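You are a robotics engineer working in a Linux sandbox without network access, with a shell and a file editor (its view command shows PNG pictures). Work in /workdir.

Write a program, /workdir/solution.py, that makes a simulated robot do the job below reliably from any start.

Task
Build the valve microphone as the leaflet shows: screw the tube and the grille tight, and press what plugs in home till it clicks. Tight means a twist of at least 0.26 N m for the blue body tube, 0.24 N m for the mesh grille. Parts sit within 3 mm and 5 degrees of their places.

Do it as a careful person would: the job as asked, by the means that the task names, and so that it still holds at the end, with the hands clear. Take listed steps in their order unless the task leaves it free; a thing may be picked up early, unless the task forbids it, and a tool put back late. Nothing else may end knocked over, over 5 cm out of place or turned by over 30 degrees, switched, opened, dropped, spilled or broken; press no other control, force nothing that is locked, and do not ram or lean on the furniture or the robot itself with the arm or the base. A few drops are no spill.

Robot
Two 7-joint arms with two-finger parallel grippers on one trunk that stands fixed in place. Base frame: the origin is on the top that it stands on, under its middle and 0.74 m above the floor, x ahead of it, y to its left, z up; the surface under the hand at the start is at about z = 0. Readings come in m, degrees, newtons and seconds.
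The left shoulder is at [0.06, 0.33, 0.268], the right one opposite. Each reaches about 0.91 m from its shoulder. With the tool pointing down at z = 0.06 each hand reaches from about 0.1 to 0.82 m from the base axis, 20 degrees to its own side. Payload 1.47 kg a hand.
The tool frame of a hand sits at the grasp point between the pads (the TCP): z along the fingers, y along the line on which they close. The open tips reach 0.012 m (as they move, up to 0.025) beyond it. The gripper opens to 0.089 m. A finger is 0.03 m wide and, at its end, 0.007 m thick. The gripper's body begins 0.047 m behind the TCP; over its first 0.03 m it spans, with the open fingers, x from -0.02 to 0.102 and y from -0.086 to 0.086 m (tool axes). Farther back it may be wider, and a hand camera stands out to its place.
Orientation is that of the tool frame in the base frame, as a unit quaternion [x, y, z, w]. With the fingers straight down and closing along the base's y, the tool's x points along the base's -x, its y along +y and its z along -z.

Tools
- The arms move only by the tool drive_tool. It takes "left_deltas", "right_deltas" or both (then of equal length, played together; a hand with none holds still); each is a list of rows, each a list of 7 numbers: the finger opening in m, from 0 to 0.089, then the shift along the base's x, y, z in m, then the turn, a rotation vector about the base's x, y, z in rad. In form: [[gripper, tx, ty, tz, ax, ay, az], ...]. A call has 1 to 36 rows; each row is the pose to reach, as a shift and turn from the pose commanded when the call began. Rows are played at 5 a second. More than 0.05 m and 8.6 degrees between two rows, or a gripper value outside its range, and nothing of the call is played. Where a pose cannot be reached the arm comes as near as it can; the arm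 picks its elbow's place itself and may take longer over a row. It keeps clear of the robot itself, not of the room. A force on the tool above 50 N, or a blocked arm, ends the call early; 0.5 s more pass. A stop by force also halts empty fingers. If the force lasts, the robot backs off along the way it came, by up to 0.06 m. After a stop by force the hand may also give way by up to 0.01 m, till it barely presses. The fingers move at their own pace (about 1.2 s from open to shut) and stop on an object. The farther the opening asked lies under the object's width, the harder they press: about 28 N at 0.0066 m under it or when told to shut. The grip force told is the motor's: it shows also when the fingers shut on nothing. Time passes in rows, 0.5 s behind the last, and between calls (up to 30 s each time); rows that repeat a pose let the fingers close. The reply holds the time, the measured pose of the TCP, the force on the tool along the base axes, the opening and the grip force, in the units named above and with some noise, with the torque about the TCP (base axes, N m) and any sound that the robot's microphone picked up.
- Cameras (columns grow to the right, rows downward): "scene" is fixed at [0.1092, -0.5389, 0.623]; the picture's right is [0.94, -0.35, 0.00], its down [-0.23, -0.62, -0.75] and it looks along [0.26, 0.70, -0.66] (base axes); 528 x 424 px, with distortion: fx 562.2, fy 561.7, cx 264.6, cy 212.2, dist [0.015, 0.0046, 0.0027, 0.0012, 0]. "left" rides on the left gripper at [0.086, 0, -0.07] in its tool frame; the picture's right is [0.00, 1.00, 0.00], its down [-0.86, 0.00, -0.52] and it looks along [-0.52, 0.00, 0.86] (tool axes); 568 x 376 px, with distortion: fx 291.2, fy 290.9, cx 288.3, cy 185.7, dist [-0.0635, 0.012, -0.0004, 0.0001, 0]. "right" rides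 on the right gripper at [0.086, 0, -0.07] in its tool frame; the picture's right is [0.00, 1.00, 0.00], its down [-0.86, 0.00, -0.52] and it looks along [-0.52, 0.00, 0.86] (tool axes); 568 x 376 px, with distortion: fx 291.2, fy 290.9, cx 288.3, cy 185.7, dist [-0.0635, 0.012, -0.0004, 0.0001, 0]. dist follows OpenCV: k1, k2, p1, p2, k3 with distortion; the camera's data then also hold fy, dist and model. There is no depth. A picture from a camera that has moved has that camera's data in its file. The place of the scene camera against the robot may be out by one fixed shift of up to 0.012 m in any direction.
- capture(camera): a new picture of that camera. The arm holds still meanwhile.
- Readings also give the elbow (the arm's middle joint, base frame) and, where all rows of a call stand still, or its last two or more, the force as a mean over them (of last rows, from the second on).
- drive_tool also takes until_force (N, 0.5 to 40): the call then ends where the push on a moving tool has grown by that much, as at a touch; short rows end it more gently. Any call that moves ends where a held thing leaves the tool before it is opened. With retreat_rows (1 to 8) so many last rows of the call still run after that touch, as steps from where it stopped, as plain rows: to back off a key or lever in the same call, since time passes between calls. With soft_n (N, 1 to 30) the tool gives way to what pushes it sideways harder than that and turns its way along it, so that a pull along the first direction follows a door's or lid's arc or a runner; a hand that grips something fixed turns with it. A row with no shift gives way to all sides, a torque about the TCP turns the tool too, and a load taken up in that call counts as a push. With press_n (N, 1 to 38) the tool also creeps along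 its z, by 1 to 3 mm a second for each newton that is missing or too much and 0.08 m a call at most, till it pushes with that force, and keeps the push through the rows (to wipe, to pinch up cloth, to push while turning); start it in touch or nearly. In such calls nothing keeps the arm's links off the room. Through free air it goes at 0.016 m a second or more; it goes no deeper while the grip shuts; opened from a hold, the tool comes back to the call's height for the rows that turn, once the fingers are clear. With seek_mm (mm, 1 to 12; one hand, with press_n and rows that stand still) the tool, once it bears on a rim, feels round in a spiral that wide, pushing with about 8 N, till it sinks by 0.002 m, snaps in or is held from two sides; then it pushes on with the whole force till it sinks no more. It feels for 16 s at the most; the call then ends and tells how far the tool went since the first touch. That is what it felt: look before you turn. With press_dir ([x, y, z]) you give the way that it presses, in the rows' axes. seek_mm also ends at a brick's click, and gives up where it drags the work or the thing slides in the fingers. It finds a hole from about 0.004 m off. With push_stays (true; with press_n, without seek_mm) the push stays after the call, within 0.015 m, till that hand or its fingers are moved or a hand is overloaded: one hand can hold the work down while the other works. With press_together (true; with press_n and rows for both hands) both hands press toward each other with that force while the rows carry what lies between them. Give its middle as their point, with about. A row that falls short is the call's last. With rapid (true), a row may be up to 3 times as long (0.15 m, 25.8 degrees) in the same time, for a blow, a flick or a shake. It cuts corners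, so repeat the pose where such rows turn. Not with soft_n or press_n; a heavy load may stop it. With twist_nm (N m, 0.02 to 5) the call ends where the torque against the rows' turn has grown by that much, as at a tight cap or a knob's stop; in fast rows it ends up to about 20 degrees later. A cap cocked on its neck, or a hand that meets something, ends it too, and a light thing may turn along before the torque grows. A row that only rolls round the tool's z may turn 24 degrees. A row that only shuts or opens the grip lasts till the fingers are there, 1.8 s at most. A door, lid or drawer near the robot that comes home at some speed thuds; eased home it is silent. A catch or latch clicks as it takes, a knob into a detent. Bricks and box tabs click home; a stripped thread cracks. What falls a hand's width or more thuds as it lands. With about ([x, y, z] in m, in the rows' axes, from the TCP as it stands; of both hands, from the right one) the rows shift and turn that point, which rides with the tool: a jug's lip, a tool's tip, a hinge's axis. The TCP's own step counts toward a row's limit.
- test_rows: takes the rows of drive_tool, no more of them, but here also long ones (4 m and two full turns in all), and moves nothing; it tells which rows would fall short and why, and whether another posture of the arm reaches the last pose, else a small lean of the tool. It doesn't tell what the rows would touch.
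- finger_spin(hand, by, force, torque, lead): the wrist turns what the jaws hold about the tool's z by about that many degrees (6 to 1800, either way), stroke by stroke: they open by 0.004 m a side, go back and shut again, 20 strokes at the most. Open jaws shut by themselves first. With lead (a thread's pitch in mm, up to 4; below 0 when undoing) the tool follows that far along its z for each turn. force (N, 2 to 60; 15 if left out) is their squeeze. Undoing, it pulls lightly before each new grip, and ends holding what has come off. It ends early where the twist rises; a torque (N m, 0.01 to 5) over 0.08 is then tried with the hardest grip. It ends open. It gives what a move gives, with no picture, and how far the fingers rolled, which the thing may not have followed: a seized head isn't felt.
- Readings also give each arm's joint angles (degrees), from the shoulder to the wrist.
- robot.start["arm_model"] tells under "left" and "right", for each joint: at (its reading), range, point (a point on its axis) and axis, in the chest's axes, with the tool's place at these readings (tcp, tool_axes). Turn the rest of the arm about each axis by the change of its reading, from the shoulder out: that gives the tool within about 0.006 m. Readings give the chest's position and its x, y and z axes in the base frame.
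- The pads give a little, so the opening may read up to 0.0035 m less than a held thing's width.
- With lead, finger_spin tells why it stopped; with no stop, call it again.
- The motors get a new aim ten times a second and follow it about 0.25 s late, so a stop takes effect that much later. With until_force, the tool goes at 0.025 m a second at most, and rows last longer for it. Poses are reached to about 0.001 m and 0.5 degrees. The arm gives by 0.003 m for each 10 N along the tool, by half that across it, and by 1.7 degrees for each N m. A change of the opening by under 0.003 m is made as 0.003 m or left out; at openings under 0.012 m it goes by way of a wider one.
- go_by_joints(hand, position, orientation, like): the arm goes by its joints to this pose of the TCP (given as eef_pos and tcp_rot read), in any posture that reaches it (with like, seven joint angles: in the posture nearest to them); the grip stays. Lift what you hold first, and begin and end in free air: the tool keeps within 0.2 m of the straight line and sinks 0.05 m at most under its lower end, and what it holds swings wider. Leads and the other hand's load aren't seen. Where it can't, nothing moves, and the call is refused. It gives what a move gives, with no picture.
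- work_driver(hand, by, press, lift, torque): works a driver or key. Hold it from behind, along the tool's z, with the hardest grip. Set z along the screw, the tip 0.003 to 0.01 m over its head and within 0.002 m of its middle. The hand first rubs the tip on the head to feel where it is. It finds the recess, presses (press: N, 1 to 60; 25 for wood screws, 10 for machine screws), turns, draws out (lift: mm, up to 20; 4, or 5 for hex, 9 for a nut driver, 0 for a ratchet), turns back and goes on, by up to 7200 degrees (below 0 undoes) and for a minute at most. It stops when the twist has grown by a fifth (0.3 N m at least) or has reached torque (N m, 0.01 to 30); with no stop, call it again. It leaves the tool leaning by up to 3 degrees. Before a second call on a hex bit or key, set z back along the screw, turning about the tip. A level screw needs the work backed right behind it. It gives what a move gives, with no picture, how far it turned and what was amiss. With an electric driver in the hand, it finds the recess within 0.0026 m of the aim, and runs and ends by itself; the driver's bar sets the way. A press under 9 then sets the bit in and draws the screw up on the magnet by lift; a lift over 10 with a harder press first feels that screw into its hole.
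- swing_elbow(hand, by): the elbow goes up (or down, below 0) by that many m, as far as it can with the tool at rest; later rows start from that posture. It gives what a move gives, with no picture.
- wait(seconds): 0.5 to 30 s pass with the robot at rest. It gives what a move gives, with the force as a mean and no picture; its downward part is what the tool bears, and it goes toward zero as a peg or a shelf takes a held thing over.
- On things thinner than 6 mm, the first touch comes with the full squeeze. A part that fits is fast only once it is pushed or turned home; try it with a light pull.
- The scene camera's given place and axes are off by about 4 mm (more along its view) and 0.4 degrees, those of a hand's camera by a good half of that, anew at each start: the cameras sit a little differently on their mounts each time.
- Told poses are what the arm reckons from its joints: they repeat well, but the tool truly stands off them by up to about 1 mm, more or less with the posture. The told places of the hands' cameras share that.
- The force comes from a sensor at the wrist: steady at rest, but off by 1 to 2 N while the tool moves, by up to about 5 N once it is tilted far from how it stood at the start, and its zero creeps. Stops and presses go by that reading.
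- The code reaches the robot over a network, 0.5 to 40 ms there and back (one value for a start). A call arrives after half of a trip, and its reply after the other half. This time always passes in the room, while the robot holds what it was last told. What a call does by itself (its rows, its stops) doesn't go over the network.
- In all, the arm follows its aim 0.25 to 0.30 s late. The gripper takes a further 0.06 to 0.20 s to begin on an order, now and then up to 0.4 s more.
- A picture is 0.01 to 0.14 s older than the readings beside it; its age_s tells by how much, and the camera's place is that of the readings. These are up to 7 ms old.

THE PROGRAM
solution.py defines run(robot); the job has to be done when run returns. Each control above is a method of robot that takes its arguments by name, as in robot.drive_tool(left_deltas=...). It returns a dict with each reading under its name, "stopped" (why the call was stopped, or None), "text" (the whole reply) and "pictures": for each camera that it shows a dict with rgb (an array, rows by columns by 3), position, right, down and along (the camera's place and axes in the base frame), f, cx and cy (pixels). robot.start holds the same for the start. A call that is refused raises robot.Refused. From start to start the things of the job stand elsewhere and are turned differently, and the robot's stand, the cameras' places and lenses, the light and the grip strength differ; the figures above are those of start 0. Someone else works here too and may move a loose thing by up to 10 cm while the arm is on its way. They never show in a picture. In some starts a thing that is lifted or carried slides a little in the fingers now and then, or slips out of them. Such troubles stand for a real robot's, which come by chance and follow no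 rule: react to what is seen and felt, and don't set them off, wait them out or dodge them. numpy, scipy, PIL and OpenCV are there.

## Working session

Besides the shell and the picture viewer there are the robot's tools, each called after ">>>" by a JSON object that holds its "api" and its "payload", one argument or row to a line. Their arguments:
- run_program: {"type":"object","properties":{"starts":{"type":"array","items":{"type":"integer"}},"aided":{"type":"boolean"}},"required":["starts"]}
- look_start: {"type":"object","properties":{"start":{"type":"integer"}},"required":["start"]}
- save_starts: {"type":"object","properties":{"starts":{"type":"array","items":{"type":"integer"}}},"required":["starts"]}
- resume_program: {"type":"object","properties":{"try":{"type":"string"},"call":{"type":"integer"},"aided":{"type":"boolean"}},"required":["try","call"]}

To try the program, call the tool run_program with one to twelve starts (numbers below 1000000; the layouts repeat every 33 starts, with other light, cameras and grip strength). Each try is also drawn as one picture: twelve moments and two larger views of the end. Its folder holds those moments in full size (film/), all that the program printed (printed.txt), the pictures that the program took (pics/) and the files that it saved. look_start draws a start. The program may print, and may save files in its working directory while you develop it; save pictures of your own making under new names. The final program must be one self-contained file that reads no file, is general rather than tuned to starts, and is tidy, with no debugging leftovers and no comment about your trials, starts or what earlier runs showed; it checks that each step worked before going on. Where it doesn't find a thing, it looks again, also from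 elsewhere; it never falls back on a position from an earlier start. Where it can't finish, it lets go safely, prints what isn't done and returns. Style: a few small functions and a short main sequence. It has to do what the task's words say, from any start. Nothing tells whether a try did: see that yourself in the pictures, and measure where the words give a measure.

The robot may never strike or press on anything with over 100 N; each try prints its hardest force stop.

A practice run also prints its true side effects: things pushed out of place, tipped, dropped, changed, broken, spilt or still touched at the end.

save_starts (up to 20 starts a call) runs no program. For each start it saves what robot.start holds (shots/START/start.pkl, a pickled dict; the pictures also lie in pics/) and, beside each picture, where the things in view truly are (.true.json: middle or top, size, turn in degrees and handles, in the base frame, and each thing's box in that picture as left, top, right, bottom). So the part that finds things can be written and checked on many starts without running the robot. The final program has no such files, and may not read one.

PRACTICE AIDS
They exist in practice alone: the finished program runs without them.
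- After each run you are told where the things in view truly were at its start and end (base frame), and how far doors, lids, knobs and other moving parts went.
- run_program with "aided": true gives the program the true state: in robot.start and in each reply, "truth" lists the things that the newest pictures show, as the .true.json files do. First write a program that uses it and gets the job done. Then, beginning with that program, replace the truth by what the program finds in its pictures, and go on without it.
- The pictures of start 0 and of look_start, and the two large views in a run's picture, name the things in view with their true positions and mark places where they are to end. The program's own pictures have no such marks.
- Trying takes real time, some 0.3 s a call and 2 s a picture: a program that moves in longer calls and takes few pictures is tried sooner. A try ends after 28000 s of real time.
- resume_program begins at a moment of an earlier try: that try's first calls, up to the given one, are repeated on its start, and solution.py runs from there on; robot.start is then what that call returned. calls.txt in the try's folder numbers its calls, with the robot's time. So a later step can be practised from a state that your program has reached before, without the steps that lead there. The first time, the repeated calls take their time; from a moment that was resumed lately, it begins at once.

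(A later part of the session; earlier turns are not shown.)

>>> {"api": "run_program", "payload": {
  "starts": [1,3,9,12,14,18,19,20,21],
  "aided": true
}}

```text
start 1: the program ran to its end; ended at 2275 s after 1424 calls; force stops 0; side effects: none; picture: runs/033_start1/film.png
truly, at the start (base frame, m): microphone base middle [0.364, 0.062, 0.042], turned 3.0 degrees; rubber ring middle [0.421, 0.279, 0.011], turned 2.0 degrees; brass ring middle [0.259, -0.096, 0.013], turned -95.0 degrees; copper transformer middle [0.297, 0.257, 0.016], turned 121.0 degrees; red capacitor middle [0.405, 0.218, 0.014], turned -60.0 degrees; glass valve middle [0.258, 0.415, 0.008], turned 124.0 degrees; circuit board middle [0.336, 0.173, 0.009], turned 63.0 degrees; blue body tube middle [0.437, -0.121, 0.031], turned -74.0 degrees; gold capsule middle [0.323, -0.201, 0.015], turned -178.0 degrees; mesh grille middle [0.332, -0.382, 0.027], turned -60.0 degrees; metal post middle [0.37, -0.197, 0.072], turned -90.0 degrees; pop screen middle [0.37, -0.28, 0.062], turned -90.0 degrees; microphone leaflet middle [0.598, -0.003, 0.133], turned -91.0 degrees; purple parts board middle [0.31, -0.205, 0.017], turned -90.0 degrees; beige parts board middle [0.31, 0.285, 0.011], turned -90.0 degrees; cassette case middle [0.663, -0.304, 0.026], turned -93.0 degrees
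truly, at the end (base frame, m): microphone base middle [0.363, 0.063, 0.042], turned 2.0 degrees; rubber ring middle [0.363, 0.063, 0.065], turned -89.0 degrees; brass ring middle [0.364, 0.062, 0.152], turned -10.0 degrees; blue body tube middle [0.363, 0.063, 0.117], turned -156.0 degrees; mesh grille middle [0.363, 0.063, 0.189], turned 122.0 degrees; metal post middle [0.216, -0.006, 0.063], turned -44.0 degrees; pop screen middle [0.37, -0.28, 0.062], turned -90.0 degrees; beige parts board middle [0.31, 0.285, 0.011], turned -90.0 degrees; microphone leaflet middle [0.598, -0.003, 0.133], turned -91.0 degrees; purple parts board middle [0.31, -0.205, 0.017], turned -90.0 degrees
post: the post did not go in
post: the post did not go in
post: no hand reaches the post
post: no hand reaches the post
gave up on the post

start 3: the program ran to its end; ended at 2509 s after 1538 calls; force stops 0; side effects: mk post is still touched; picture: runs/033_start3/film.png
truly, at the start (base frame, m): microphone base middle [0.224, -0.049, 0.042], turned -34.0 degrees; rubber ring middle [0.328, 0.199, 0.013], turned -90.0 degrees; brass ring middle [0.254, -0.203, 0.013], turned -90.0 degrees; copper transformer middle [0.457, 0.247, 0.007], turned 158.0 degrees; red capacitor middle [0.234, 0.107, 0.014], turned -113.0 degrees; glass valve middle [0.261, 0.341, 0.008], turned -98.0 degrees; circuit board middle [0.424, 0.14, 0.009], turned 176.0 degrees; blue body tube middle [0.393, -0.061, 0.026], turned -130.0 degrees; gold capsule middle [0.272, -0.336, 0.015], turned 123.0 degrees; mesh grille middle [0.271, -0.496, 0.027], turned -102.0 degrees; metal post middle [0.37, -0.297, 0.072], turned -90.0 degrees; pop screen middle [0.37, -0.38, 0.062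], turned -90.0 degrees; microphone leaflet middle [0.596, 0.016, 0.133], turned -88.0 degrees; beige parts board middle [0.31, 0.185, 0.011], turned -90.0 degrees; purple parts board middle [0.31, -0.305, 0.017], turned -90.0 degrees
truly, at the end (base frame, m): microphone base middle [0.223, -0.05, 0.042], turned -34.0 degrees; rubber ring middle [0.223, -0.049, 0.065], turned -156.0 degrees; brass ring middle [0.223, -0.05, 0.152], turned -121.0 degrees; blue body tube middle [0.223, -0.05, 0.117], turned -5.0 degrees; mesh grille middle [0.223, -0.05, 0.189], turned -110.0 degrees; metal post middle [0.191, -0.094, 0.098], turned 145.0 degrees; pop screen middle [0.37, -0.38, 0.062], turned -90.0 degrees; beige parts board middle [0.31, 0.185, 0.011], turned -90.0 degrees; purple parts board middle [0.31, -0.305, 0.017], turned -90.0 degrees; microphone leaflet middle [0.596, 0.016, 0.133], turned -88.0 degrees
circuit board: the robot refused the left arm's way
grille: the grille is not where it was
grille: the grille is not where it was
post: the post is not where it was
post: the post is not where it was
post: the post did not click home
post: the post did not go in
gave up on the post

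start 9: the program ran to its end; ended at 2150 s after 1270 calls; force stops 0; side effects: none; picture: runs/033_start9/film.png
truly, at the start (base frame, m): microphone base middle [0.279, -0.06, 0.042], turned 97.0 degrees; rubber ring middle [0.306, 0.235, 0.013], turned 71.0 degrees; brass ring middle [0.239, -0.206, 0.013], turned -90.0 degrees; red capacitor middle [0.424, 0.292, 0.006], turned 106.0 degrees; glass valve middle [0.25, 0.245, 0.037], turned -90.0 degrees; circuit board middle [0.23, 0.078, 0.01], turned 64.0 degrees; blue body tube middle [0.345, -0.232, 0.035], turned 71.0 degrees; gold capsule middle [0.297, -0.342, 0.015], turned -168.0 degrees; mesh grille middle [0.318, -0.463, 0.027], turned 102.0 degrees; metal post middle [0.37, -0.297, 0.072], turned -90.0 degrees; pop screen middle [0.37, -0.38, 0.062], turned -90.0 degrees; purple parts board middle [0.31, -0.305, 0.017], turned -90.0 degrees; beige parts board middle [0.31, 0.185, 0.011], turned -90.0 degrees; microphone leaflet middle [0.573, -0.066, 0.133], turned -86.0 degrees; cassette case middle [0.663, -0.404, 0.026], turned -93.0 degrees; cassette case middle [0.665, -0.4, 0.009], turned -84.0 degrees
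truly, at the end (base frame, m): microphone base middle [0.279, -0.061, 0.042], turned 95.0 degrees; rubber ring middle [0.279, -0.061, 0.065], turned -27.0 degrees; brass ring middle [0.278, -0.06, 0.152], turned -117.0 degrees; blue body tube middle [0.279, -0.061, 0.117], turned -177.0 degrees; mesh grille middle [0.279, -0.061, 0.189], turned 109.0 degrees; metal post middle [0.335, -0.056, 0.077], turned -85.0 degrees; pop screen middle [0.335, -0.056, 0.177], turned -85.0 degrees; yellow sock middle [0.354, 0.742, 0.026], its own corners (two of the hem, then the upper outer ends) [[0.314, 0.697, 0.005], [0.361, 0.782, 0.015], [0.342, 0.805, 0.006], [0.399, 0.784, 0.01]], the middle of its top edge [0.378, 0.708, 0.023], 28% lying open; yellow sock middle [0.353, 0.59, 0.021], its own corners (two of the hem, then the upper outer ends) [[0.286, 0.566, 0.005], [0.371, 0.555, 0.026], [0.366, 0.604, 0.006], [0.381, 0.649, 0.009]], the middle of its top edge [0.325, 0.622, 0.03], 32% lying open; grey basket middle [0.225, 0.672, 0.035], turned -90.0 degrees; stage towel middle [0.11, 0.655, 0.027], its own corners [[0.086, 0.719, 0.007], [0.243, 0.678, 0.015], [0.226, 0.546, 0.007], [0.01, 0.564, 0.06]], 35% lying open; red t-shirt middle [0.626, 0.684, 0.05], its own corners (two of the hem, then the upper outer ends) [[0.725, 0.64, 0.006], [0.692, 0.659, 0.005], [0.723, 0.723, 0.034], [0.722, 0.709, 0.008]], the middle of its top edge [0.567, 0.705, 0.083], 12% lying open
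capacitor: the fingers did not close on the capacitor as they should
brass ring: the brass ring slipped from the fingers
post: no hand reaches the post
finished 1269 calls 320 s cpu

start 12: the program ran to its end; ended at 2217 s after 1325 calls; force stops 0; side effects: none; picture: runs/033_start12/film.png
truly, at the start (base frame, m): microphone base middle [0.273, 0.142, 0.042], turned -1.0 degrees; rubber ring middle [0.376, 0.396, 0.013], turned -25.0 degrees; brass ring middle [0.25, -0.03, 0.013], turned -90.0 degrees; copper transformer middle [0.409, 0.463, 0.016], turned 173.0 degrees; red capacitor middle [0.435, 0.5, 0.005], turned 69.0 degrees; glass valve middle [0.253, 0.486, 0.017], turned -6.0 degrees; circuit board middle [0.424, 0.244, 0.004], turned -75.0 degrees; blue body tube middle [0.418, 0.159, 0.026], turned 108.0 degrees; gold capsule middle [0.324, -0.247, 0.011], turned 174.0 degrees; mesh grille middle [0.283, -0.114, 0.036], turned -64.0 degrees; metal post middle [0.37, -0.097, 0.072], turned -90.0 degrees; pop screen middle [0.37, -0.18, 0.062], turned -90.0 degrees; microphone leaflet middle [0.623, 0.105, 0.133], turned -89.0 degrees; beige parts board middle [0.31, 0.385, 0.011], turned -90.0 degrees; purple parts board middle [0.31, -0.105, 0.017], turned -90.0 degrees; teal t-shirt middle [0.614, 0.633, 0.048], its own corners (two of the hem, then the upper outer ends) [[0.52, 0.624, 0.008], [0.624, 0.652, 0.006], [0.533, 0.504, 0.016], [0.545, 0.692, 0.005]], the middle of its top edge [0.724, 0.6, 0.009], 12% lying open
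truly, at the end (base frame, m): microphone base middle [0.273, 0.143, 0.042], turned -1.0 degrees; rubber ring middle [0.274, 0.143, 0.065], turned -153.0 degrees; brass ring middle [0.274, 0.144, 0.152], turned -31.0 degrees; blue body tube middle [0.273, 0.143, 0.117], turned 16.0 degrees; mesh grille middle [0.273, 0.143, 0.189], turned 128.0 degrees; metal post middle [0.37, -0.097, 0.072], turned -90.0 degrees; pop screen middle [0.37, -0.18, 0.062], turned -90.0 degrees; purple parts board middle [0.31, -0.105, 0.017], turned -90.0 degrees; yellow sock middle [0.353, 0.791, 0.021], its own corners (two of the hem, then the upper outer ends) [[0.285, 0.766, 0.005], [0.371, 0.755, 0.026], [0.366, 0.804, 0.006], [0.38, 0.849, 0.009]], the middle of its top edge [0.324, 0.822, 0.03], 32% lying open; microphone leaflet middle [0.623, 0.105, 0.133], turned -89.0 degrees; cassette case middle [0.663, -0.204, 0.026], turned -93.0 degrees; cassette case middle [0.665, -0.2, 0.009], turned -84.0 degrees; grey basket middle [0.225, 0.872, 0.035], turned -90.0 degrees; yellow sock middle [0.354, 0.942, 0.026], its own corners (two of the hem, then the upper outer ends) [[0.314, 0.897, 0.005], [0.361, 0.982, 0.015], [0.341, 1.006, 0.006], [0.399, 0.985, 0.01]], the middle of its top edge [0.377, 0.908, 0.023], 28% lying open; stage towel middle [0.109, 0.855, 0.027], its own corners [[0.086, 0.919, 0.007], [0.243, 0.878, 0.015], [0.226, 0.746, 0.007], [0.01, 0.764, 0.06]], 35% lying open; teal t-shirt middle [0.614, 0.633, 0.048], its own corners (two of the hem, then the upper outer ends) [[0.52, 0.624, 0.008], [0.624, 0.652, 0.006], [0.533, 0.504, 0.016], [0.545, 0.692, 0.005]], the middle of its top edge [0.724, 0.6, 0.009], 12% lying open
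transformer: the transformer did not click home
circuit board: the base is not where it was
circuit board: the base is not where it was
post: the post is not where it was
post: the post is not where it was
post: the post is not where it was
post: the post is not where it was
gave up on the post

start 14: the program ran to its end; ended at 2005 s after 1231 calls; force stops 0; side effects: none; picture: runs/033_start14/film.png
truly, at the start (base frame, m): microphone base middle [0.25, -0.037, 0.042], turned -24.0 degrees; rubber ring middle [0.414, 0.07, 0.009], turned -178.0 degrees; brass ring middle [0.25, -0.23, 0.013], turned -90.0 degrees; copper transformer middle [0.256, 0.152, 0.016], turned 143.0 degrees; red capacitor middle [0.295, 0.261, 0.015], turned -176.0 degrees; glass valve middle [0.257, 0.272, 0.017], turned 16.0 degrees; circuit board middle [0.396, 0.131, 0.013], turned -24.0 degrees; blue body tube middle [0.395, -0.241, 0.035], turned -90.0 degrees; gold capsule middle [0.301, -0.328, 0.015], turned -87.0 degrees; mesh grille middle [0.298, -0.497, 0.033], turned -112.0 degrees; metal post middle [0.37, -0.297, 0.072], turned -90.0 degrees; pop screen middle [0.37, -0.38, 0.062], turned -90.0 degrees; purple parts board middle [0.31, -0.305, 0.017], turned -90.0 degrees; microphone leaflet middle [0.616, -0.111, 0.133], turned -90.0 degrees; cassette case middle [0.663, -0.404, 0.026], turned -93.0 degrees; beige parts board middle [0.31, 0.185, 0.011], turned -90.0 degrees
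truly, at the end (base frame, m): microphone base middle [0.25, -0.036, 0.042], turned -23.0 degrees; rubber ring middle [0.25, -0.036, 0.065], turned 37.0 degrees; brass ring middle [0.25, -0.037, 0.152], turned 144.0 degrees; circuit board middle [0.25, -0.036, 0.125], turned -22.0 degrees; blue body tube middle [0.25, -0.036, 0.117], turned 129.0 degrees; gold capsule middle [0.25, -0.036, 0.186], turned -22.0 degrees; mesh grille middle [0.298, -0.497, 0.033], turned -112.0 degrees; metal post middle [0.37, -0.297, 0.072], turned -90.0 degrees; pop screen middle [0.37, -0.38, 0.062], turned -90.0 degrees; purple parts board middle [0.31, -0.305, 0.017], turned -90.0 degrees; grey basket middle [0.225, 0.672, 0.035], turned -90.0 degrees; cassette case middle [0.66, -0.56, 0.009], turned -102.0 degrees; cassette case middle [0.663, -0.404, 0.026], turned -93.0 degrees; stage towel middle [0.11, 0.655, 0.027], its own corners [[0.086, 0.719, 0.007], [0.243, 0.678, 0.015], [0.226, 0.546, 0.007], [0.01, 0.564, 0.06]], 35% lying open; cassette case middle [0.665, -0.4, 0.009], turned -84.0 degrees; red t-shirt middle [0.626, 0.684, 0.05], its own corners (two of the hem, then the upper outer ends) [[0.725, 0.64, 0.006], [0.692, 0.659, 0.005], [0.723, 0.723, 0.034], [0.722, 0.709, 0.008]], the middle of its top edge [0.567, 0.705, 0.083], 12% lying open
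circuit board: the circuit board is not where it was
circuit board: the circuit board is not where it was
grille: the grille is not where it was
grille: the grille is not where it was
grille: the grille is not where it was
grille: the grille is not where it was
gave up on the grille

start 18: the program ran to its end; ended at 1839 s after 1097 calls; force stops 0; side effects: none; picture: runs/033_start18/film.png
truly, at the start (base frame, m): microphone base middle [0.359, -0.158, 0.042], turned -23.0 degrees; rubber ring middle [0.408, -0.008, 0.01], turned 81.0 degrees; brass ring middle [0.325, -0.333, 0.013], turned 30.0 degrees; copper transformer middle [0.331, 0.048, 0.016], turned 90.0 degrees; red capacitor middle [0.186, 0.031, 0.005], turned 136.0 degrees; glass valve middle [0.263, 0.209, 0.008], turned 161.0 degrees; circuit board middle [0.23, 0.028, 0.016], turned -33.0 degrees; blue body tube middle [0.431, -0.309, 0.031], turned -47.0 degrees; gold capsule middle [0.25, -0.41, 0.03], turned -90.0 degrees; mesh grille middle [0.331, -0.46, 0.035], turned 10.0 degrees; metal post middle [0.37, -0.397, 0.072], turned -90.0 degrees; pop screen middle [0.37, -0.48, 0.062], turned -90.0 degrees; microphone leaflet middle [0.613, -0.128, 0.133], turned -90.0 degrees; beige parts board middle [0.31, 0.085, 0.011], turned -90.0 degrees; purple parts board middle [0.31, -0.405, 0.017], turned -90.0 degrees; cassette case middle [0.663, -0.504, 0.026], turned -93.0 degrees
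truly, at the end (base frame, m): microphone base middle [0.358, -0.158, 0.042], turned -23.0 degrees; rubber ring middle [0.358, -0.159, 0.065], turned -55.0 degrees; brass ring middle [0.358, -0.158, 0.152], turned -140.0 degrees; circuit board middle [0.358, -0.158, 0.125], turned 156.0 degrees; blue body tube middle [0.358, -0.158, 0.117], turned -138.0 degrees; gold capsule middle [0.358, -0.158, 0.186], turned -23.0 degrees; mesh grille middle [0.331, -0.46, 0.036], turned 10.0 degrees; metal post middle [0.37, -0.397, 0.072], turned -90.0 degrees; pop screen middle [0.37, -0.48, 0.062], turned -90.0 degrees; purple parts board middle [0.31, -0.405, 0.017], turned -90.0 degrees; cassette case middle [0.663, -0.504, 0.026], turned -93.0 degrees; grey basket middle [0.225, 0.572, 0.035], turned -90.0 degrees; cassette case middle [0.665, -0.5, 0.009], turned -84.0 degrees; yellow sock middle [0.353, 0.491, 0.021], its own corners (two of the hem, then the upper outer ends) [[0.285, 0.466, 0.005], [0.371, 0.455, 0.026], [0.366, 0.504, 0.006], [0.38, 0.549, 0.009]], the middle of its top edge [0.324, 0.522, 0.03], 32% lying open; cassette case middle [0.66, -0.66, 0.009], turned -102.0 degrees
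circuit board: the base is not where it was
circuit board: the base is not where it was
grille: no hand reaches the grille
grille: no hand reaches the grille
grille: the grille is not where it was
grille: no hand reaches the grille
gave up on the grille

start 19: the program ran to its end; ended at 2069 s after 1236 calls; force stops 0; side effects: none; picture: runs/033_start19/film.png
truly, at the start (base frame, m): microphone base middle [0.245, 0.218, 0.042], turned -95.0 degrees; rubber ring middle [0.384, 0.459, 0.013], turned 24.0 degrees; brass ring middle [0.233, 0.08, 0.01], turned -154.0 degrees; copper transformer middle [0.29, 0.541, 0.012], turned 99.0 degrees; glass valve middle [0.245, 0.592, 0.008], turned 156.0 degrees; circuit board middle [0.369, 0.515, 0.013], turned 81.0 degrees; blue body tube middle [0.333, 0.065, 0.035], turned 64.0 degrees; gold capsule middle [0.32, -0.164, 0.015], turned -161.0 degrees; mesh grille middle [0.284, -0.078, 0.036], turned -91.0 degrees; metal post middle [0.37, -0.047, 0.072], turned -90.0 degrees; pop screen middle [0.37, -0.13, 0.062], turned -90.0 degrees; beige parts board middle [0.327, 0.43, 0.011], turned -86.0 degrees; purple parts board middle [0.31, -0.055, 0.017], turned -90.0 degrees; microphone leaflet middle [0.594, 0.212, 0.133], turned -79.0 degrees; teal t-shirt middle [0.614, 0.682, 0.048], its own corners (two of the hem, then the upper outer ends) [[0.52, 0.674, 0.008], [0.625, 0.701, 0.006], [0.534, 0.553, 0.016], [0.545, 0.742, 0.005]], the middle of its top edge [0.725, 0.65, 0.009], 12% lying open; yellow sock middle [0.353, 0.84, 0.021], its own corners (two of the hem, then the upper outer ends) [[0.286, 0.816, 0.005], [0.371, 0.805, 0.026], [0.366, 0.854, 0.006], [0.381, 0.899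, 0.009]], the middle of its top edge [0.325, 0.872, 0.03], 32% lying open
truly, at the end (base frame, m): microphone base middle [0.245, 0.217, 0.042], turned -96.0 degrees; rubber ring middle [0.245, 0.218, 0.065], turned 25.0 degrees; brass ring middle [0.245, 0.218, 0.152], turned -59.0 degrees; blue body tube middle [0.245, 0.217, 0.117], turned 158.0 degrees; mesh grille middle [0.245, 0.217, 0.189], turned 79.0 degrees; metal post middle [0.304, 0.049, 0.016], turned 101.0 degrees; pop screen middle [0.37, -0.13, 0.062], turned -90.0 degrees; purple parts board middle [0.31, -0.055, 0.017], turned -90.0 degrees; microphone leaflet middle [0.594, 0.212, 0.133], turned -79.0 degrees; yellow sock middle [0.353, 0.84, 0.021], its own corners (two of the hem, then the upper outer ends) [[0.286, 0.816, 0.005], [0.371, 0.805, 0.026], [0.366, 0.854, 0.006], [0.381, 0.899, 0.009]], the middle of its top edge [0.325, 0.872, 0.03], 32% lying open; beige parts board middle [0.327, 0.43, 0.011], turned -86.0 degrees; grey basket middle [0.225, 0.922, 0.035], turned -90.0 degrees; teal t-shirt middle [0.614, 0.682, 0.048], its own corners (two of the hem, then the upper outer ends) [[0.52, 0.674, 0.008], [0.625, 0.701, 0.006], [0.534, 0.553, 0.016], [0.545, 0.742, 0.005]], the middle of its top edge [0.725, 0.65, 0.009], 12% lying open; yellow sock middle [0.354, 0.992, 0.026], its own corners (two of the hem, then the upper outer ends) [[0.314, 0.947, 0.005], [0.361, 1.032, 0.015], [0.342, 1.055, 0.006], [0.399, 1.034, 0.01]], the middle of its top edge [0.378, 0.958, 0.023], 28% lying open; stage towel middle [0.11, 0.905, 0.027], its own corners [[0.086, 0.969, 0.007], [0.243, 0.928, 0.015], [0.226, 0.796, 0.007], [0.01, 0.814, 0.06]], 35% lying open; cassette case middle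 [0.663, -0.154, 0.026], turned -93.0 degrees
rubber ring: the fingers did not close on the rubber ring as they should
post: the post did not click home
post: the right arm finds no way
post: no hand reaches the post
post: the post is not where it was
gave up on the post

start 20: the program ran to its end; ended at 1005 s after 600 calls; force stops 0; side effects: mk board is still touched; picture: runs/033_start20/film.png
truly, at the start (base frame, m): microphone base middle [0.212, 0.221, 0.042], turned 175.0 degrees; rubber ring middle [0.305, 0.51, 0.013], turned 83.0 degrees; brass ring middle [0.362, 0.115, 0.004], turned 11.0 degrees; copper transformer middle [0.308, 0.422, 0.016], turned 83.0 degrees; red capacitor middle [0.316, 0.341, 0.014], turned 104.0 degrees; glass valve middle [0.215, 0.581, 0.008], turned -156.0 degrees; circuit board middle [0.376, 0.494, 0.009], turned 147.0 degrees; blue body tube middle [0.203, 0.064, 0.035], turned 15.0 degrees; gold capsule middle [0.282, -0.128, 0.015], turned 168.0 degrees; metal post middle [0.32, -0.047, 0.072], turned -90.0 degrees; pop screen middle [0.32, -0.13, 0.062], turned -90.0 degrees; microphone leaflet middle [0.556, 0.21, 0.133], turned -86.0 degrees; cassette case middle [0.613, -0.154, 0.026], turned -93.0 degrees; teal t-shirt middle [0.564, 0.682, 0.048], its own corners (two of the hem, then the upper outer ends) [[0.47, 0.674, 0.008], [0.575, 0.701, 0.006], [0.484, 0.553, 0.016], [0.495, 0.742, 0.005]], the middle of its top edge [0.675, 0.65, 0.009], 12% lying open; beige parts board middle [0.26, 0.435, 0.011], turned -90.0 degrees; purple parts board middle [0.26, -0.055, 0.017], turned -90.0 degrees
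truly, at the end (base frame, m): microphone base middle [0.212, 0.221, 0.042], turned 175.0 degrees; rubber ring middle [0.305, 0.51, 0.013], turned 83.0 degrees; brass ring middle [0.362, 0.115, 0.004], turned 11.0 degrees; copper transformer middle [0.219, 0.209, 0.092], turned -149.0 degrees; red capacitor middle [0.202, 0.212, 0.099], turned 44.0 degrees; glass valve middle [0.213, 0.234, 0.105], turned -165.0 degrees; circuit board middle [0.267, 0.266, 0.202], turned -1.0 degrees; blue body tube middle [0.203, 0.064, 0.035], turned 15.0 degrees; gold capsule middle [0.282, -0.128, 0.015], turned 168.0 degrees; mesh grille middle [0.2, -0.135, 0.042], turned -90.0 degrees; metal post middle [0.32, -0.047, 0.072], turned -90.0 degrees; pop screen middle [0.32, -0.13, 0.062], turned -90.0 degrees; beige parts board middle [0.26, 0.435, 0.011], turned -90.0 degrees; microphone leaflet middle [0.556, 0.21, 0.133], turned -86.0 degrees; purple parts board middle [0.26, -0.055, 0.017], turned -90.0 degrees
circuit board: the robot refused the left arm's way
circuit board: the robot refused the left arm's way
circuit board: the robot refused the left arm's way
circuit board: the robot refused the left arm's way
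gave up on the circuit board

start 21: the program ran to its end; ended at 2294 s after 1369 calls; force stops 0; side effects: mk grille is still touched; picture: runs/033_start21/film.png
truly, at the start (base frame, m): microphone base middle [0.275, -0.139, 0.042], turned -93.0 degrees; rubber ring middle [0.398, 0.029, 0.013], turned -156.0 degrees; brass ring middle [0.422, -0.169, 0.004], turned 61.0 degrees; copper transformer middle [0.365, 0.179, 0.016], turned -46.0 degrees; red capacitor middle [0.335, 0.025, 0.014], turned -33.0 degrees; glass valve middle [0.248, 0.208, 0.008], turned 110.0 degrees; circuit board middle [0.424, 0.113, 0.008], turned 174.0 degrees; blue body tube middle [0.343, -0.304, 0.035], turned 111.0 degrees; gold capsule middle [0.305, -0.569, 0.006], turned -119.0 degrees; mesh grille middle [0.301, -0.418, 0.036], turned 110.0 degrees; metal post middle [0.37, -0.397, 0.072], turned -90.0 degrees; pop screen middle [0.37, -0.48, 0.062], turned -90.0 degrees; microphone leaflet middle [0.594, -0.072, 0.133], turned -87.0 degrees; beige parts board middle [0.31, 0.085, 0.011], turned -90.0 degrees; purple parts board middle [0.31, -0.405, 0.017], turned -90.0 degrees; teal t-shirt middle [0.614, 0.332, 0.048], its own corners (two of the hem, then the upper outer ends) [[0.52, 0.324, 0.008], [0.625, 0.351, 0.006], [0.533, 0.203, 0.016], [0.545, 0.392, 0.005]], the middle of its top edge [0.724, 0.3, 0.009], 12% lying open
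truly, at the end (base frame, m): microphone base middle [0.275, -0.139, 0.042], turned -96.0 degrees; rubber ring middle [0.275, -0.139, 0.065], turned 172.0 degrees; brass ring middle [0.275, -0.139, 0.152], turned 175.0 degrees; red capacitor middle [0.283, -0.149, 0.099], turned 88.0 degrees; glass valve middle [0.262, -0.137, 0.105], turned 144.0 degrees; circuit board middle [0.275, -0.139, 0.125], turned -97.0 degrees; blue body tube middle [0.275, -0.139, 0.117], turned 84.0 degrees; gold capsule middle [0.275, -0.139, 0.186], turned -95.0 degrees; mesh grille middle [0.275, -0.139, 0.239], turned -70.0 degrees; metal post middle [0.37, -0.397, 0.072], turned -90.0 degrees; pop screen middle [0.37, -0.48, 0.062], turned -90.0 degrees; microphone leaflet middle [0.594, -0.072, 0.133], turned -87.0 degrees; purple parts board middle [0.31, -0.405, 0.017], turned -90.0 degrees; beige parts board middle [0.31, 0.085, 0.011], turned -90.0 degrees
circuit board: the circuit board slipped from the fingers
circuit board: the left hand met something on its way
circuit board: the left hand met something on its way
grille: the right hand met something on its way
grille: the robot refused the right arm's way
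grille: the left hand met something on its way
grille: the left hand met something on its way
gave up on the grille
```

```bash
cd /workdir && ls && wc -l src/*.py && ls runs | tail -12
```

```text
build.py
crop.py
devlib.py
dims.py
e1.py
e10.py
e2.py
e3.py
e4.py
e5.py
e6.py
e7.py
e8.py
e9.py
edit.py
found7.pkl
grid.py
learn.py
lg.py
lg.sh
mic.py
mk.sh
mont.py
mounts.pkl
ortho.py
paint7.pkl
pics
poses7.pkl
runs
shots
solution.py
src
src_ctx5
start0
state_ring.pkl
t1.py
t10.py
t11.py
t12.py
t13.py
t14.py
t15.py
t16.py
t17.py
t18.py
t2.py
t20.py
t21.py
t22.py
t23.py
t24.py
t25.py
t26.py
t27.py
t28.py
t29.py
t3.py
t30.py
t31.py
t32.py
t33.py
t34.py
t35.py
t36.py
t37.py
t38.py
t39.py
t4.py
t40.py
t5.py
t6.py
t7.py
t8.py
t9.py
tail.py
tr.py
truthlib.py
v
   13 src/00_head.py
  177 src/10_geometry.py
   29 src/15_paints.py
   59 src/20_parts.py
  221 src/30_vision.py
  189 src/40_finding.py
  242 src/50_robot.py
  148 src/55_grips.py
  222 src/60_bench.py
  269 src/70_taking.py
  176 src/80_fitting.py
   70 src/90_main.py
 1815 total
031_start22
032_start11
032_start4
033_start1
033_start12
033_start14
033_start18
033_start19
033_start20
033_start21
033_start3
033_start9
```

```bash
cd /workdir && cat src/00_head.py src/10_geometry.py src/20_parts.py
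```

```text
"""Builds the valve microphone of the leaflet."""
from collections import namedtuple
from copy import copy
from functools import cache, partial
from itertools import product

import cv2
import numpy as np
from numpy.linalg import inv, norm
from scipy.ndimage import distance_transform_edt
from scipy.spatial import KDTree
from scipy.spatial.transform import Rotation

# ---------------------------------------------------------------- geometry

MM = 0.001
EYE = np.eye(4)
UP = EYE[2, :3]


def shift(x=0.0, y=0.0, z=0.0):
    T = np.eye(4)
    T[:3, 3] = x, y, z
    return T


def turn(axis, degrees):
    T = np.eye(4)
    T[:3, :3] = cv2.Rodrigues(EYE["xyz".index(axis), :3] * np.radians(degrees))[0]
    return T


def frame(position, z, x):
    """The pose at this position whose z is given and whose x lies as near as can be to x."""
    z = unit(z)
    x = unit(x - z * np.dot(x, z))
    T = shift(*position)
    T[:3, :3] = np.c_[x, np.cross(z, x), z]
    return T


def nudge(T, step):
    """T shifted by step[:3] and turned about its own origin by step[3:], both in the outer axes."""
    out = shift(*(T[:3, 3] + step[:3]))
    out[:3, :3] = cv2.Rodrigues(np.array(step[3:], float))[0] @ T[:3, :3]
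    return out


def step_between(A, B):
    """The step with which nudge takes A to B."""
    return np.r_[B[:3, 3] - A[:3, 3], Rotation.from_matrix(B[:3, :3] @ A[:3, :3].T).as_rotvec()]


def apply(T, points):
    return points @ np.swapaxes(T[..., :3, :3], -1, -2) + T[..., None, :3, 3]


def unit(v):
    return np.asarray(v) / (norm(v, axis=-1, keepdims=True) + 1e-12)


Shape = namedtuple("Shape", "paint pose half bore round taper rims")


def rod(paint, diameter, z0, z1, bore=0, top=None, at=(0, 0), axes=EYE, rims=(-1, 1)):
    """A cylinder, tube or cone along z, in mm."""
    top = diameter if top is None else top
    r = (diameter + top) / 4
    return Shape(paint, axes @ shift(*np.r_[at, (z0 + z1) / 2] * MM), np.array([r, r, (z1 - z0) / 2]) * MM,
                 np.array([bore, bore]) * MM / 2, True, (top - diameter) / 2 / (z1 - z0), rims)


def bar(paint, wx, wy, z0, z1, bore=(0, 0), at=(0, 0), axes=EYE, rims=(-1, 1)):
    """A box or a rectangular tube along z, in mm."""
    return Shape(paint, axes @ shift(*np.r_[at, (z0 + z1) / 2] * MM), np.array([wx, wy, z1 - z0]) * MM / 2,
                 np.array(bore) * MM / 2, False, 0.0, rims)


def placed(shapes, T):
    return [s._replace(pose=T @ s.pose) for s in shapes]


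class Solid:
    """A union of shapes that tells distances and what it hides."""

    def __init__(self, shapes):
        back = np.array([inv(s.pose) for s in shapes], np.float32)
        self.axes = back[:, :3, :3].transpose(1, 0, 2).reshape(-1, 3)
        self.origin = back[:, :3, 3].T.reshape(-1, 1)
        self.half = np.array([s.half for s in shapes], np.float32).T[..., None]
        self.bore = np.array([s.bore if s.bore[0] else (-1, -1) for s in shapes], np.float32).T[..., None]
        self.round = np.array([[s.round] for s in shapes])
        self.taper = np.array([[s.taper] for s in shapes], np.float32)

    def distance(self, points):
        """Signed distance of each point (any leading shape) to the nearest shape."""
        flat = points.reshape(-1, 3).astype(np.float32)
        out = np.concatenate([self._distance(flat[i:i + 4000]) for i in range(0, max(len(flat), 1), 4000)])
        return out.reshape(points.shape[:-1])

    def _distance(self, points):
        x, y, z = (self.axes @ points.T + self.origin).reshape(3, len(self.round), -1)
        radius = np.sqrt(x * x + y * y)
        x = np.where(self.round, radius, np.abs(x))
        y = np.where(self.round, 0, np.abs(y))
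        dx, dy, dz = x - self.half[0] - self.taper * z, y - self.half[1], np.abs(z) - self.half[2]
        dx = np.maximum(dx, np.minimum(self.bore[0] - x, self.bore[1] - y))
        outside = np.sqrt(np.maximum(dx, 0) ** 2 + np.maximum(dy, 0) ** 2 + np.maximum(dz, 0) ** 2)
        return (outside + np.minimum(np.maximum(np.maximum(dx, dy), dz), 0)).min(0)

    def hides(self, points, eye):
        """Which points can't be seen from the eye."""
        ray, length = unit(eye - points), norm(eye - points, axis=1)
        travel, hidden = np.full(len(points), 0.0004), np.zeros(len(points), bool)
        live = np.arange(len(points))
        while len(live):
            d = self.distance(points[live] + ray[live] * travel[live, None])
            hidden[live] = d < -0.0001
            travel[live] += np.maximum(d, 0) + 0.0004 + 0.03 * np.minimum(travel, length - travel)[live]
            live = live[~hidden[live] & (travel[live] < length[live] - 0.015)]
        return hidden


def loop(half, is_round, spacing):
    """Points round a circle or a rectangle in the plane z = 0, and their outward normals."""
    if is_round:
        a = np.linspace(0, 2 * np.pi, max(12, int(2 * np.pi * half[0] / spacing)), endpoint=False)
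        normals = np.c_[np.cos(a), np.sin(a), 0 * a]
        return normals * half[0], normals
    points, normals = [], []
    for k, sign in product((0, 1), (-1, 1)):
        along = spread(half[1 - k], spacing)[:, None] * EYE[1 - k, :3]
        points.append(along + sign * half[k] * EYE[k, :3])
        normals.append(np.tile(sign * EYE[k, :3], (len(along), 1)))
    return np.concatenate(points), np.concatenate(normals)


def spread(half, spacing):
    n = max(1, round(2 * half / spacing))
    return (np.arange(n) + 0.5) * 2 * half / n - half


def outline(shape, eye, spacing):
    """Points on a shape's edges and silhouette, with the edge's direction and the way into the shape."""
    up, half, lines = EYE[2, :3], shape.half, []
    for end in shape.rims:
        walls = [(half[:2] + shape.taper * end * half[2], 1)] + [(shape.bore, -1)] * bool(shape.bore[0])
        for size, side in walls:
            points, normals = loop(size, shape.round, spacing)
            lines.append((points + end * half[2] * up, np.cross(up, normals), -side * normals - end * up))
    z = spread(half[2], spacing)[:, None]
    if shape.round:
        e = apply(inv(shape.pose), eye[None])[0]
        cosine = (half[0] + shape.taper * e[2]) / (np.hypot(e[0], e[1]) + 1e-9)
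        angles = np.arctan2(e[1], e[0]) + np.array([-1, 1]) * np.arccos(cosine) if abs(cosine) < 1 else []
        corners = [half[0] * np.array([np.cos(a), np.sin(a), 0]) for a in angles]
    else:
        corners = [np.array([i * half[0], j * half[1], 0]) for i, j in product((-1, 1), repeat=2)]
    for corner in corners:
        way, one = up + shape.taper * unit(corner), np.ones_like(z)
        lines.append((corner + z * way, one * way, -one * unit(corner)))
    if not lines:
        return np.zeros((3, 0, 3))
    points, way, inward = (np.concatenate(x) for x in zip(*lines))
    return np.array([apply(shape.pose, points), way @ shape.pose[:3, :3].T, inward @ shape.pose[:3, :3].T])


def sparse(points, radius):
    """So few of the points that each of the others is within this radius of one."""
    kept, gaps = [], np.full(len(points), np.inf)
    while gaps.max() > radius:
        kept.append(points[gaps.argmax()])
        gaps = np.minimum(gaps, norm(points - kept[-1], axis=1))
    return np.array(kept)


def skin(shape, spacing):
    """Points spread evenly over a shape's outer surface."""
    half, patches = shape.half, []
    for z in spread(half[2], spacing):
        patches.append(loop(half[:2] + shape.taper * z, shape.round, spacing)[0] + [0, 0, z])
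    for end in (-1, 1):
        size = half[:2] + shape.taper * end * half[2]
        grid = np.array(list(product(spread(size[0], spacing), spread(size[1], spacing), [end * half[2]])))
        r = norm(grid[:, :2], axis=1)
        on = (r < size[0]) & (r >= shape.bore[0]) if shape.round else (np.abs(grid[:, :2]) >= shape.bore).any(1)
        patches.append(grid[on])
    return apply(shape.pose, np.concatenate(patches))


# ---------------------------------------------------------------- the things

FACING = turn("y", 90)

SHAPES = {
    "base": [rod("slate", 150, 0, 11.8), rod("steel", 40, 12, 20, top=24, rims=()), rod("black", 20, 20, 32, rims=()),
             rod("steel", 30, 32, 46, top=50, rims=()), rod("steel", 53, 46, 62, rims=(1,)),
             rod("steel", 44.7, 62, 77.6, rims=(-1,)), rod("red", 11.2, 77.6, 84, 6.3, at=(-9.85, 9.1)),
             rod("black", 13.4, 77.6, 84, 8.7, at=(-11.3, -7.6)), rod("white", 15.5, 77.6, 84, 10.3, at=(12.65, 0)),
             bar("brass", 7.4, 35.8, 77.6, 84, (2.4, 30.6)), bar("steel", 15, 20.9, 11.8, 35.3, (8.2, 14.1), at=(56.6, 0))],
    "beige board": [bar("beige", 210, 210, 0, 9), bar("wood", 16, 40, 9, 21, at=(50, -60))]
    + [rod("wood", bore + 11, 9, 15, bore, at=(-60, y)) for bore, y in ((10.4, 60), (6.4, -7), (8.4, -67))],
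    "purple board": [bar("wood", 210, 250, 0, 8.5), bar("purple", 198, 238, 8, 9, rims=(1,)),
                     bar("wood", 14.6, 20.8, 9, 33, (8.4, 14.4), at=(60, 8)), rod("wood", 4.8, 9, 16, at=(-60, -5))],
    "tube": [rod("blue", 51.8, 0, 80, 45.4), rod("steel", 46.4, 80, 96, 38.8)],
    "pop screen": [bar("black", 14.6, 20.6, 0, 24, (8.4, 14.4)), rod("black", 81, -3.5, 3.5, axes=shift(z=0.0645) @ FACING)],
    "post": [bar("steel", 7.8, 13.9, 0, 125)],
    "grille": [rod("steel", 54.2, 0, 13.5, 46.9), rod("black", 46.9, 13, 13.5, rims=()), rod("mesh", 53, 13.5, 46, rims=()), rod("mesh", 53, 46, 55, top=50, rims=()),
               rod("mesh", 50, 55, 62, top=38.6, rims=()), rod("mesh", 38.6, 62, 66, top=14, rims=())],
    "circuit board": [bar("green", 1.6, 30, 0, 76), bar("white", 11.6, 22, 74.6, 88.6), rod("gold", 4.8, 88.6, 96)],
    "rubber ring": [rod("rubber", 55, 0, 6.5, 46)],
    "brass ring": [rod("brass", 56.4, 0, 6.4, 47.2)],
    "capsule": [rod("black", 11.8, 0, 10), rod("ivory", 32, -6, 6, axes=shift(z=0.025) @ FACING),
                rod("foil", 24.7, -6.1, 6.1, axes=shift(z=0.025) @ FACING)],
    "capacitor": [rod("gold", 6, 0, 6.6), rod("red", 10.5, 6.6, 42.6)],
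    "transformer": [rod("gold", 8, 0, 6.5), rod("copper", 13.9, 6.5, 28.5)],
    "valve": [rod("gold", 10, 0, 6.5), rod("white", 16, 6.5, 15.5), rod("mesh", 10, 15.5, 42, rims=()),
              rod("steel", 13.4, 42, 47, rims=()), rod("steel", 13.4, 47, 52, top=6, rims=()),
              rod("glass", 16, 15.5, 47, rims=()), rod("glass", 16, 47, 54, top=7, rims=())],
}

HOLDERS = {"valve": ("beige board", -60, 60), "capacitor": ("beige board", -60, -7), "transformer": ("beige board", -60, -67),
           "circuit board": ("beige board", 50, -60), "capsule": ("purple board", -60, -5), "post": ("purple board", 60, 8),
           "pop screen": ("purple board", 60, -75)}


def finger_tip(opening):
    """How far beyond the TCP the finger tips stand; they swing on links of 55 mm."""
    return np.sqrt(0.055 ** 2 - (opening / 2 - 0.009) ** 2) - 0.030


def fingers(opening, rounding=1.7):
    """The two finger tips, as short as their rounded corners make them look, then the thicker parts behind them."""
    w, tip = opening / 2 / MM, finger_tip(opening) / MM
    slabs = ((29.4, 0.1, 7.6, 40, rounding), (33, 3, 13, 40, 14), (34, 3, 37, 70, 36))
    return [bar("black", wide, outer - inner, tip - back, tip - front, at=(0, side * (w + (inner + outer) / 2)), rims=(1,))
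            for wide, inner, outer, back, front in slabs for side in (-1, 1)]


def gripper(opening):
    w, tip = opening / 2 / MM, finger_tip(opening) / MM
    return fingers(opening, 0) + [bar("black", 40, 2 * w + 96, tip - 85, tip - 72), bar("black", 42, 104, -70, -47),
                               bar("black", 76, 104, -150, -70), bar("black", 26, 36, -120, -80, at=(-46, 0)),
                               bar("black", 26, 44, -96, -66, at=(91, 0)), bar("black", 60, 30, -128, -88, at=(62, 0))]


CAMERA = frame([0.0857, 0, -0.0711], [-0.517, 0, 0.856], [0, 1, 0])
```

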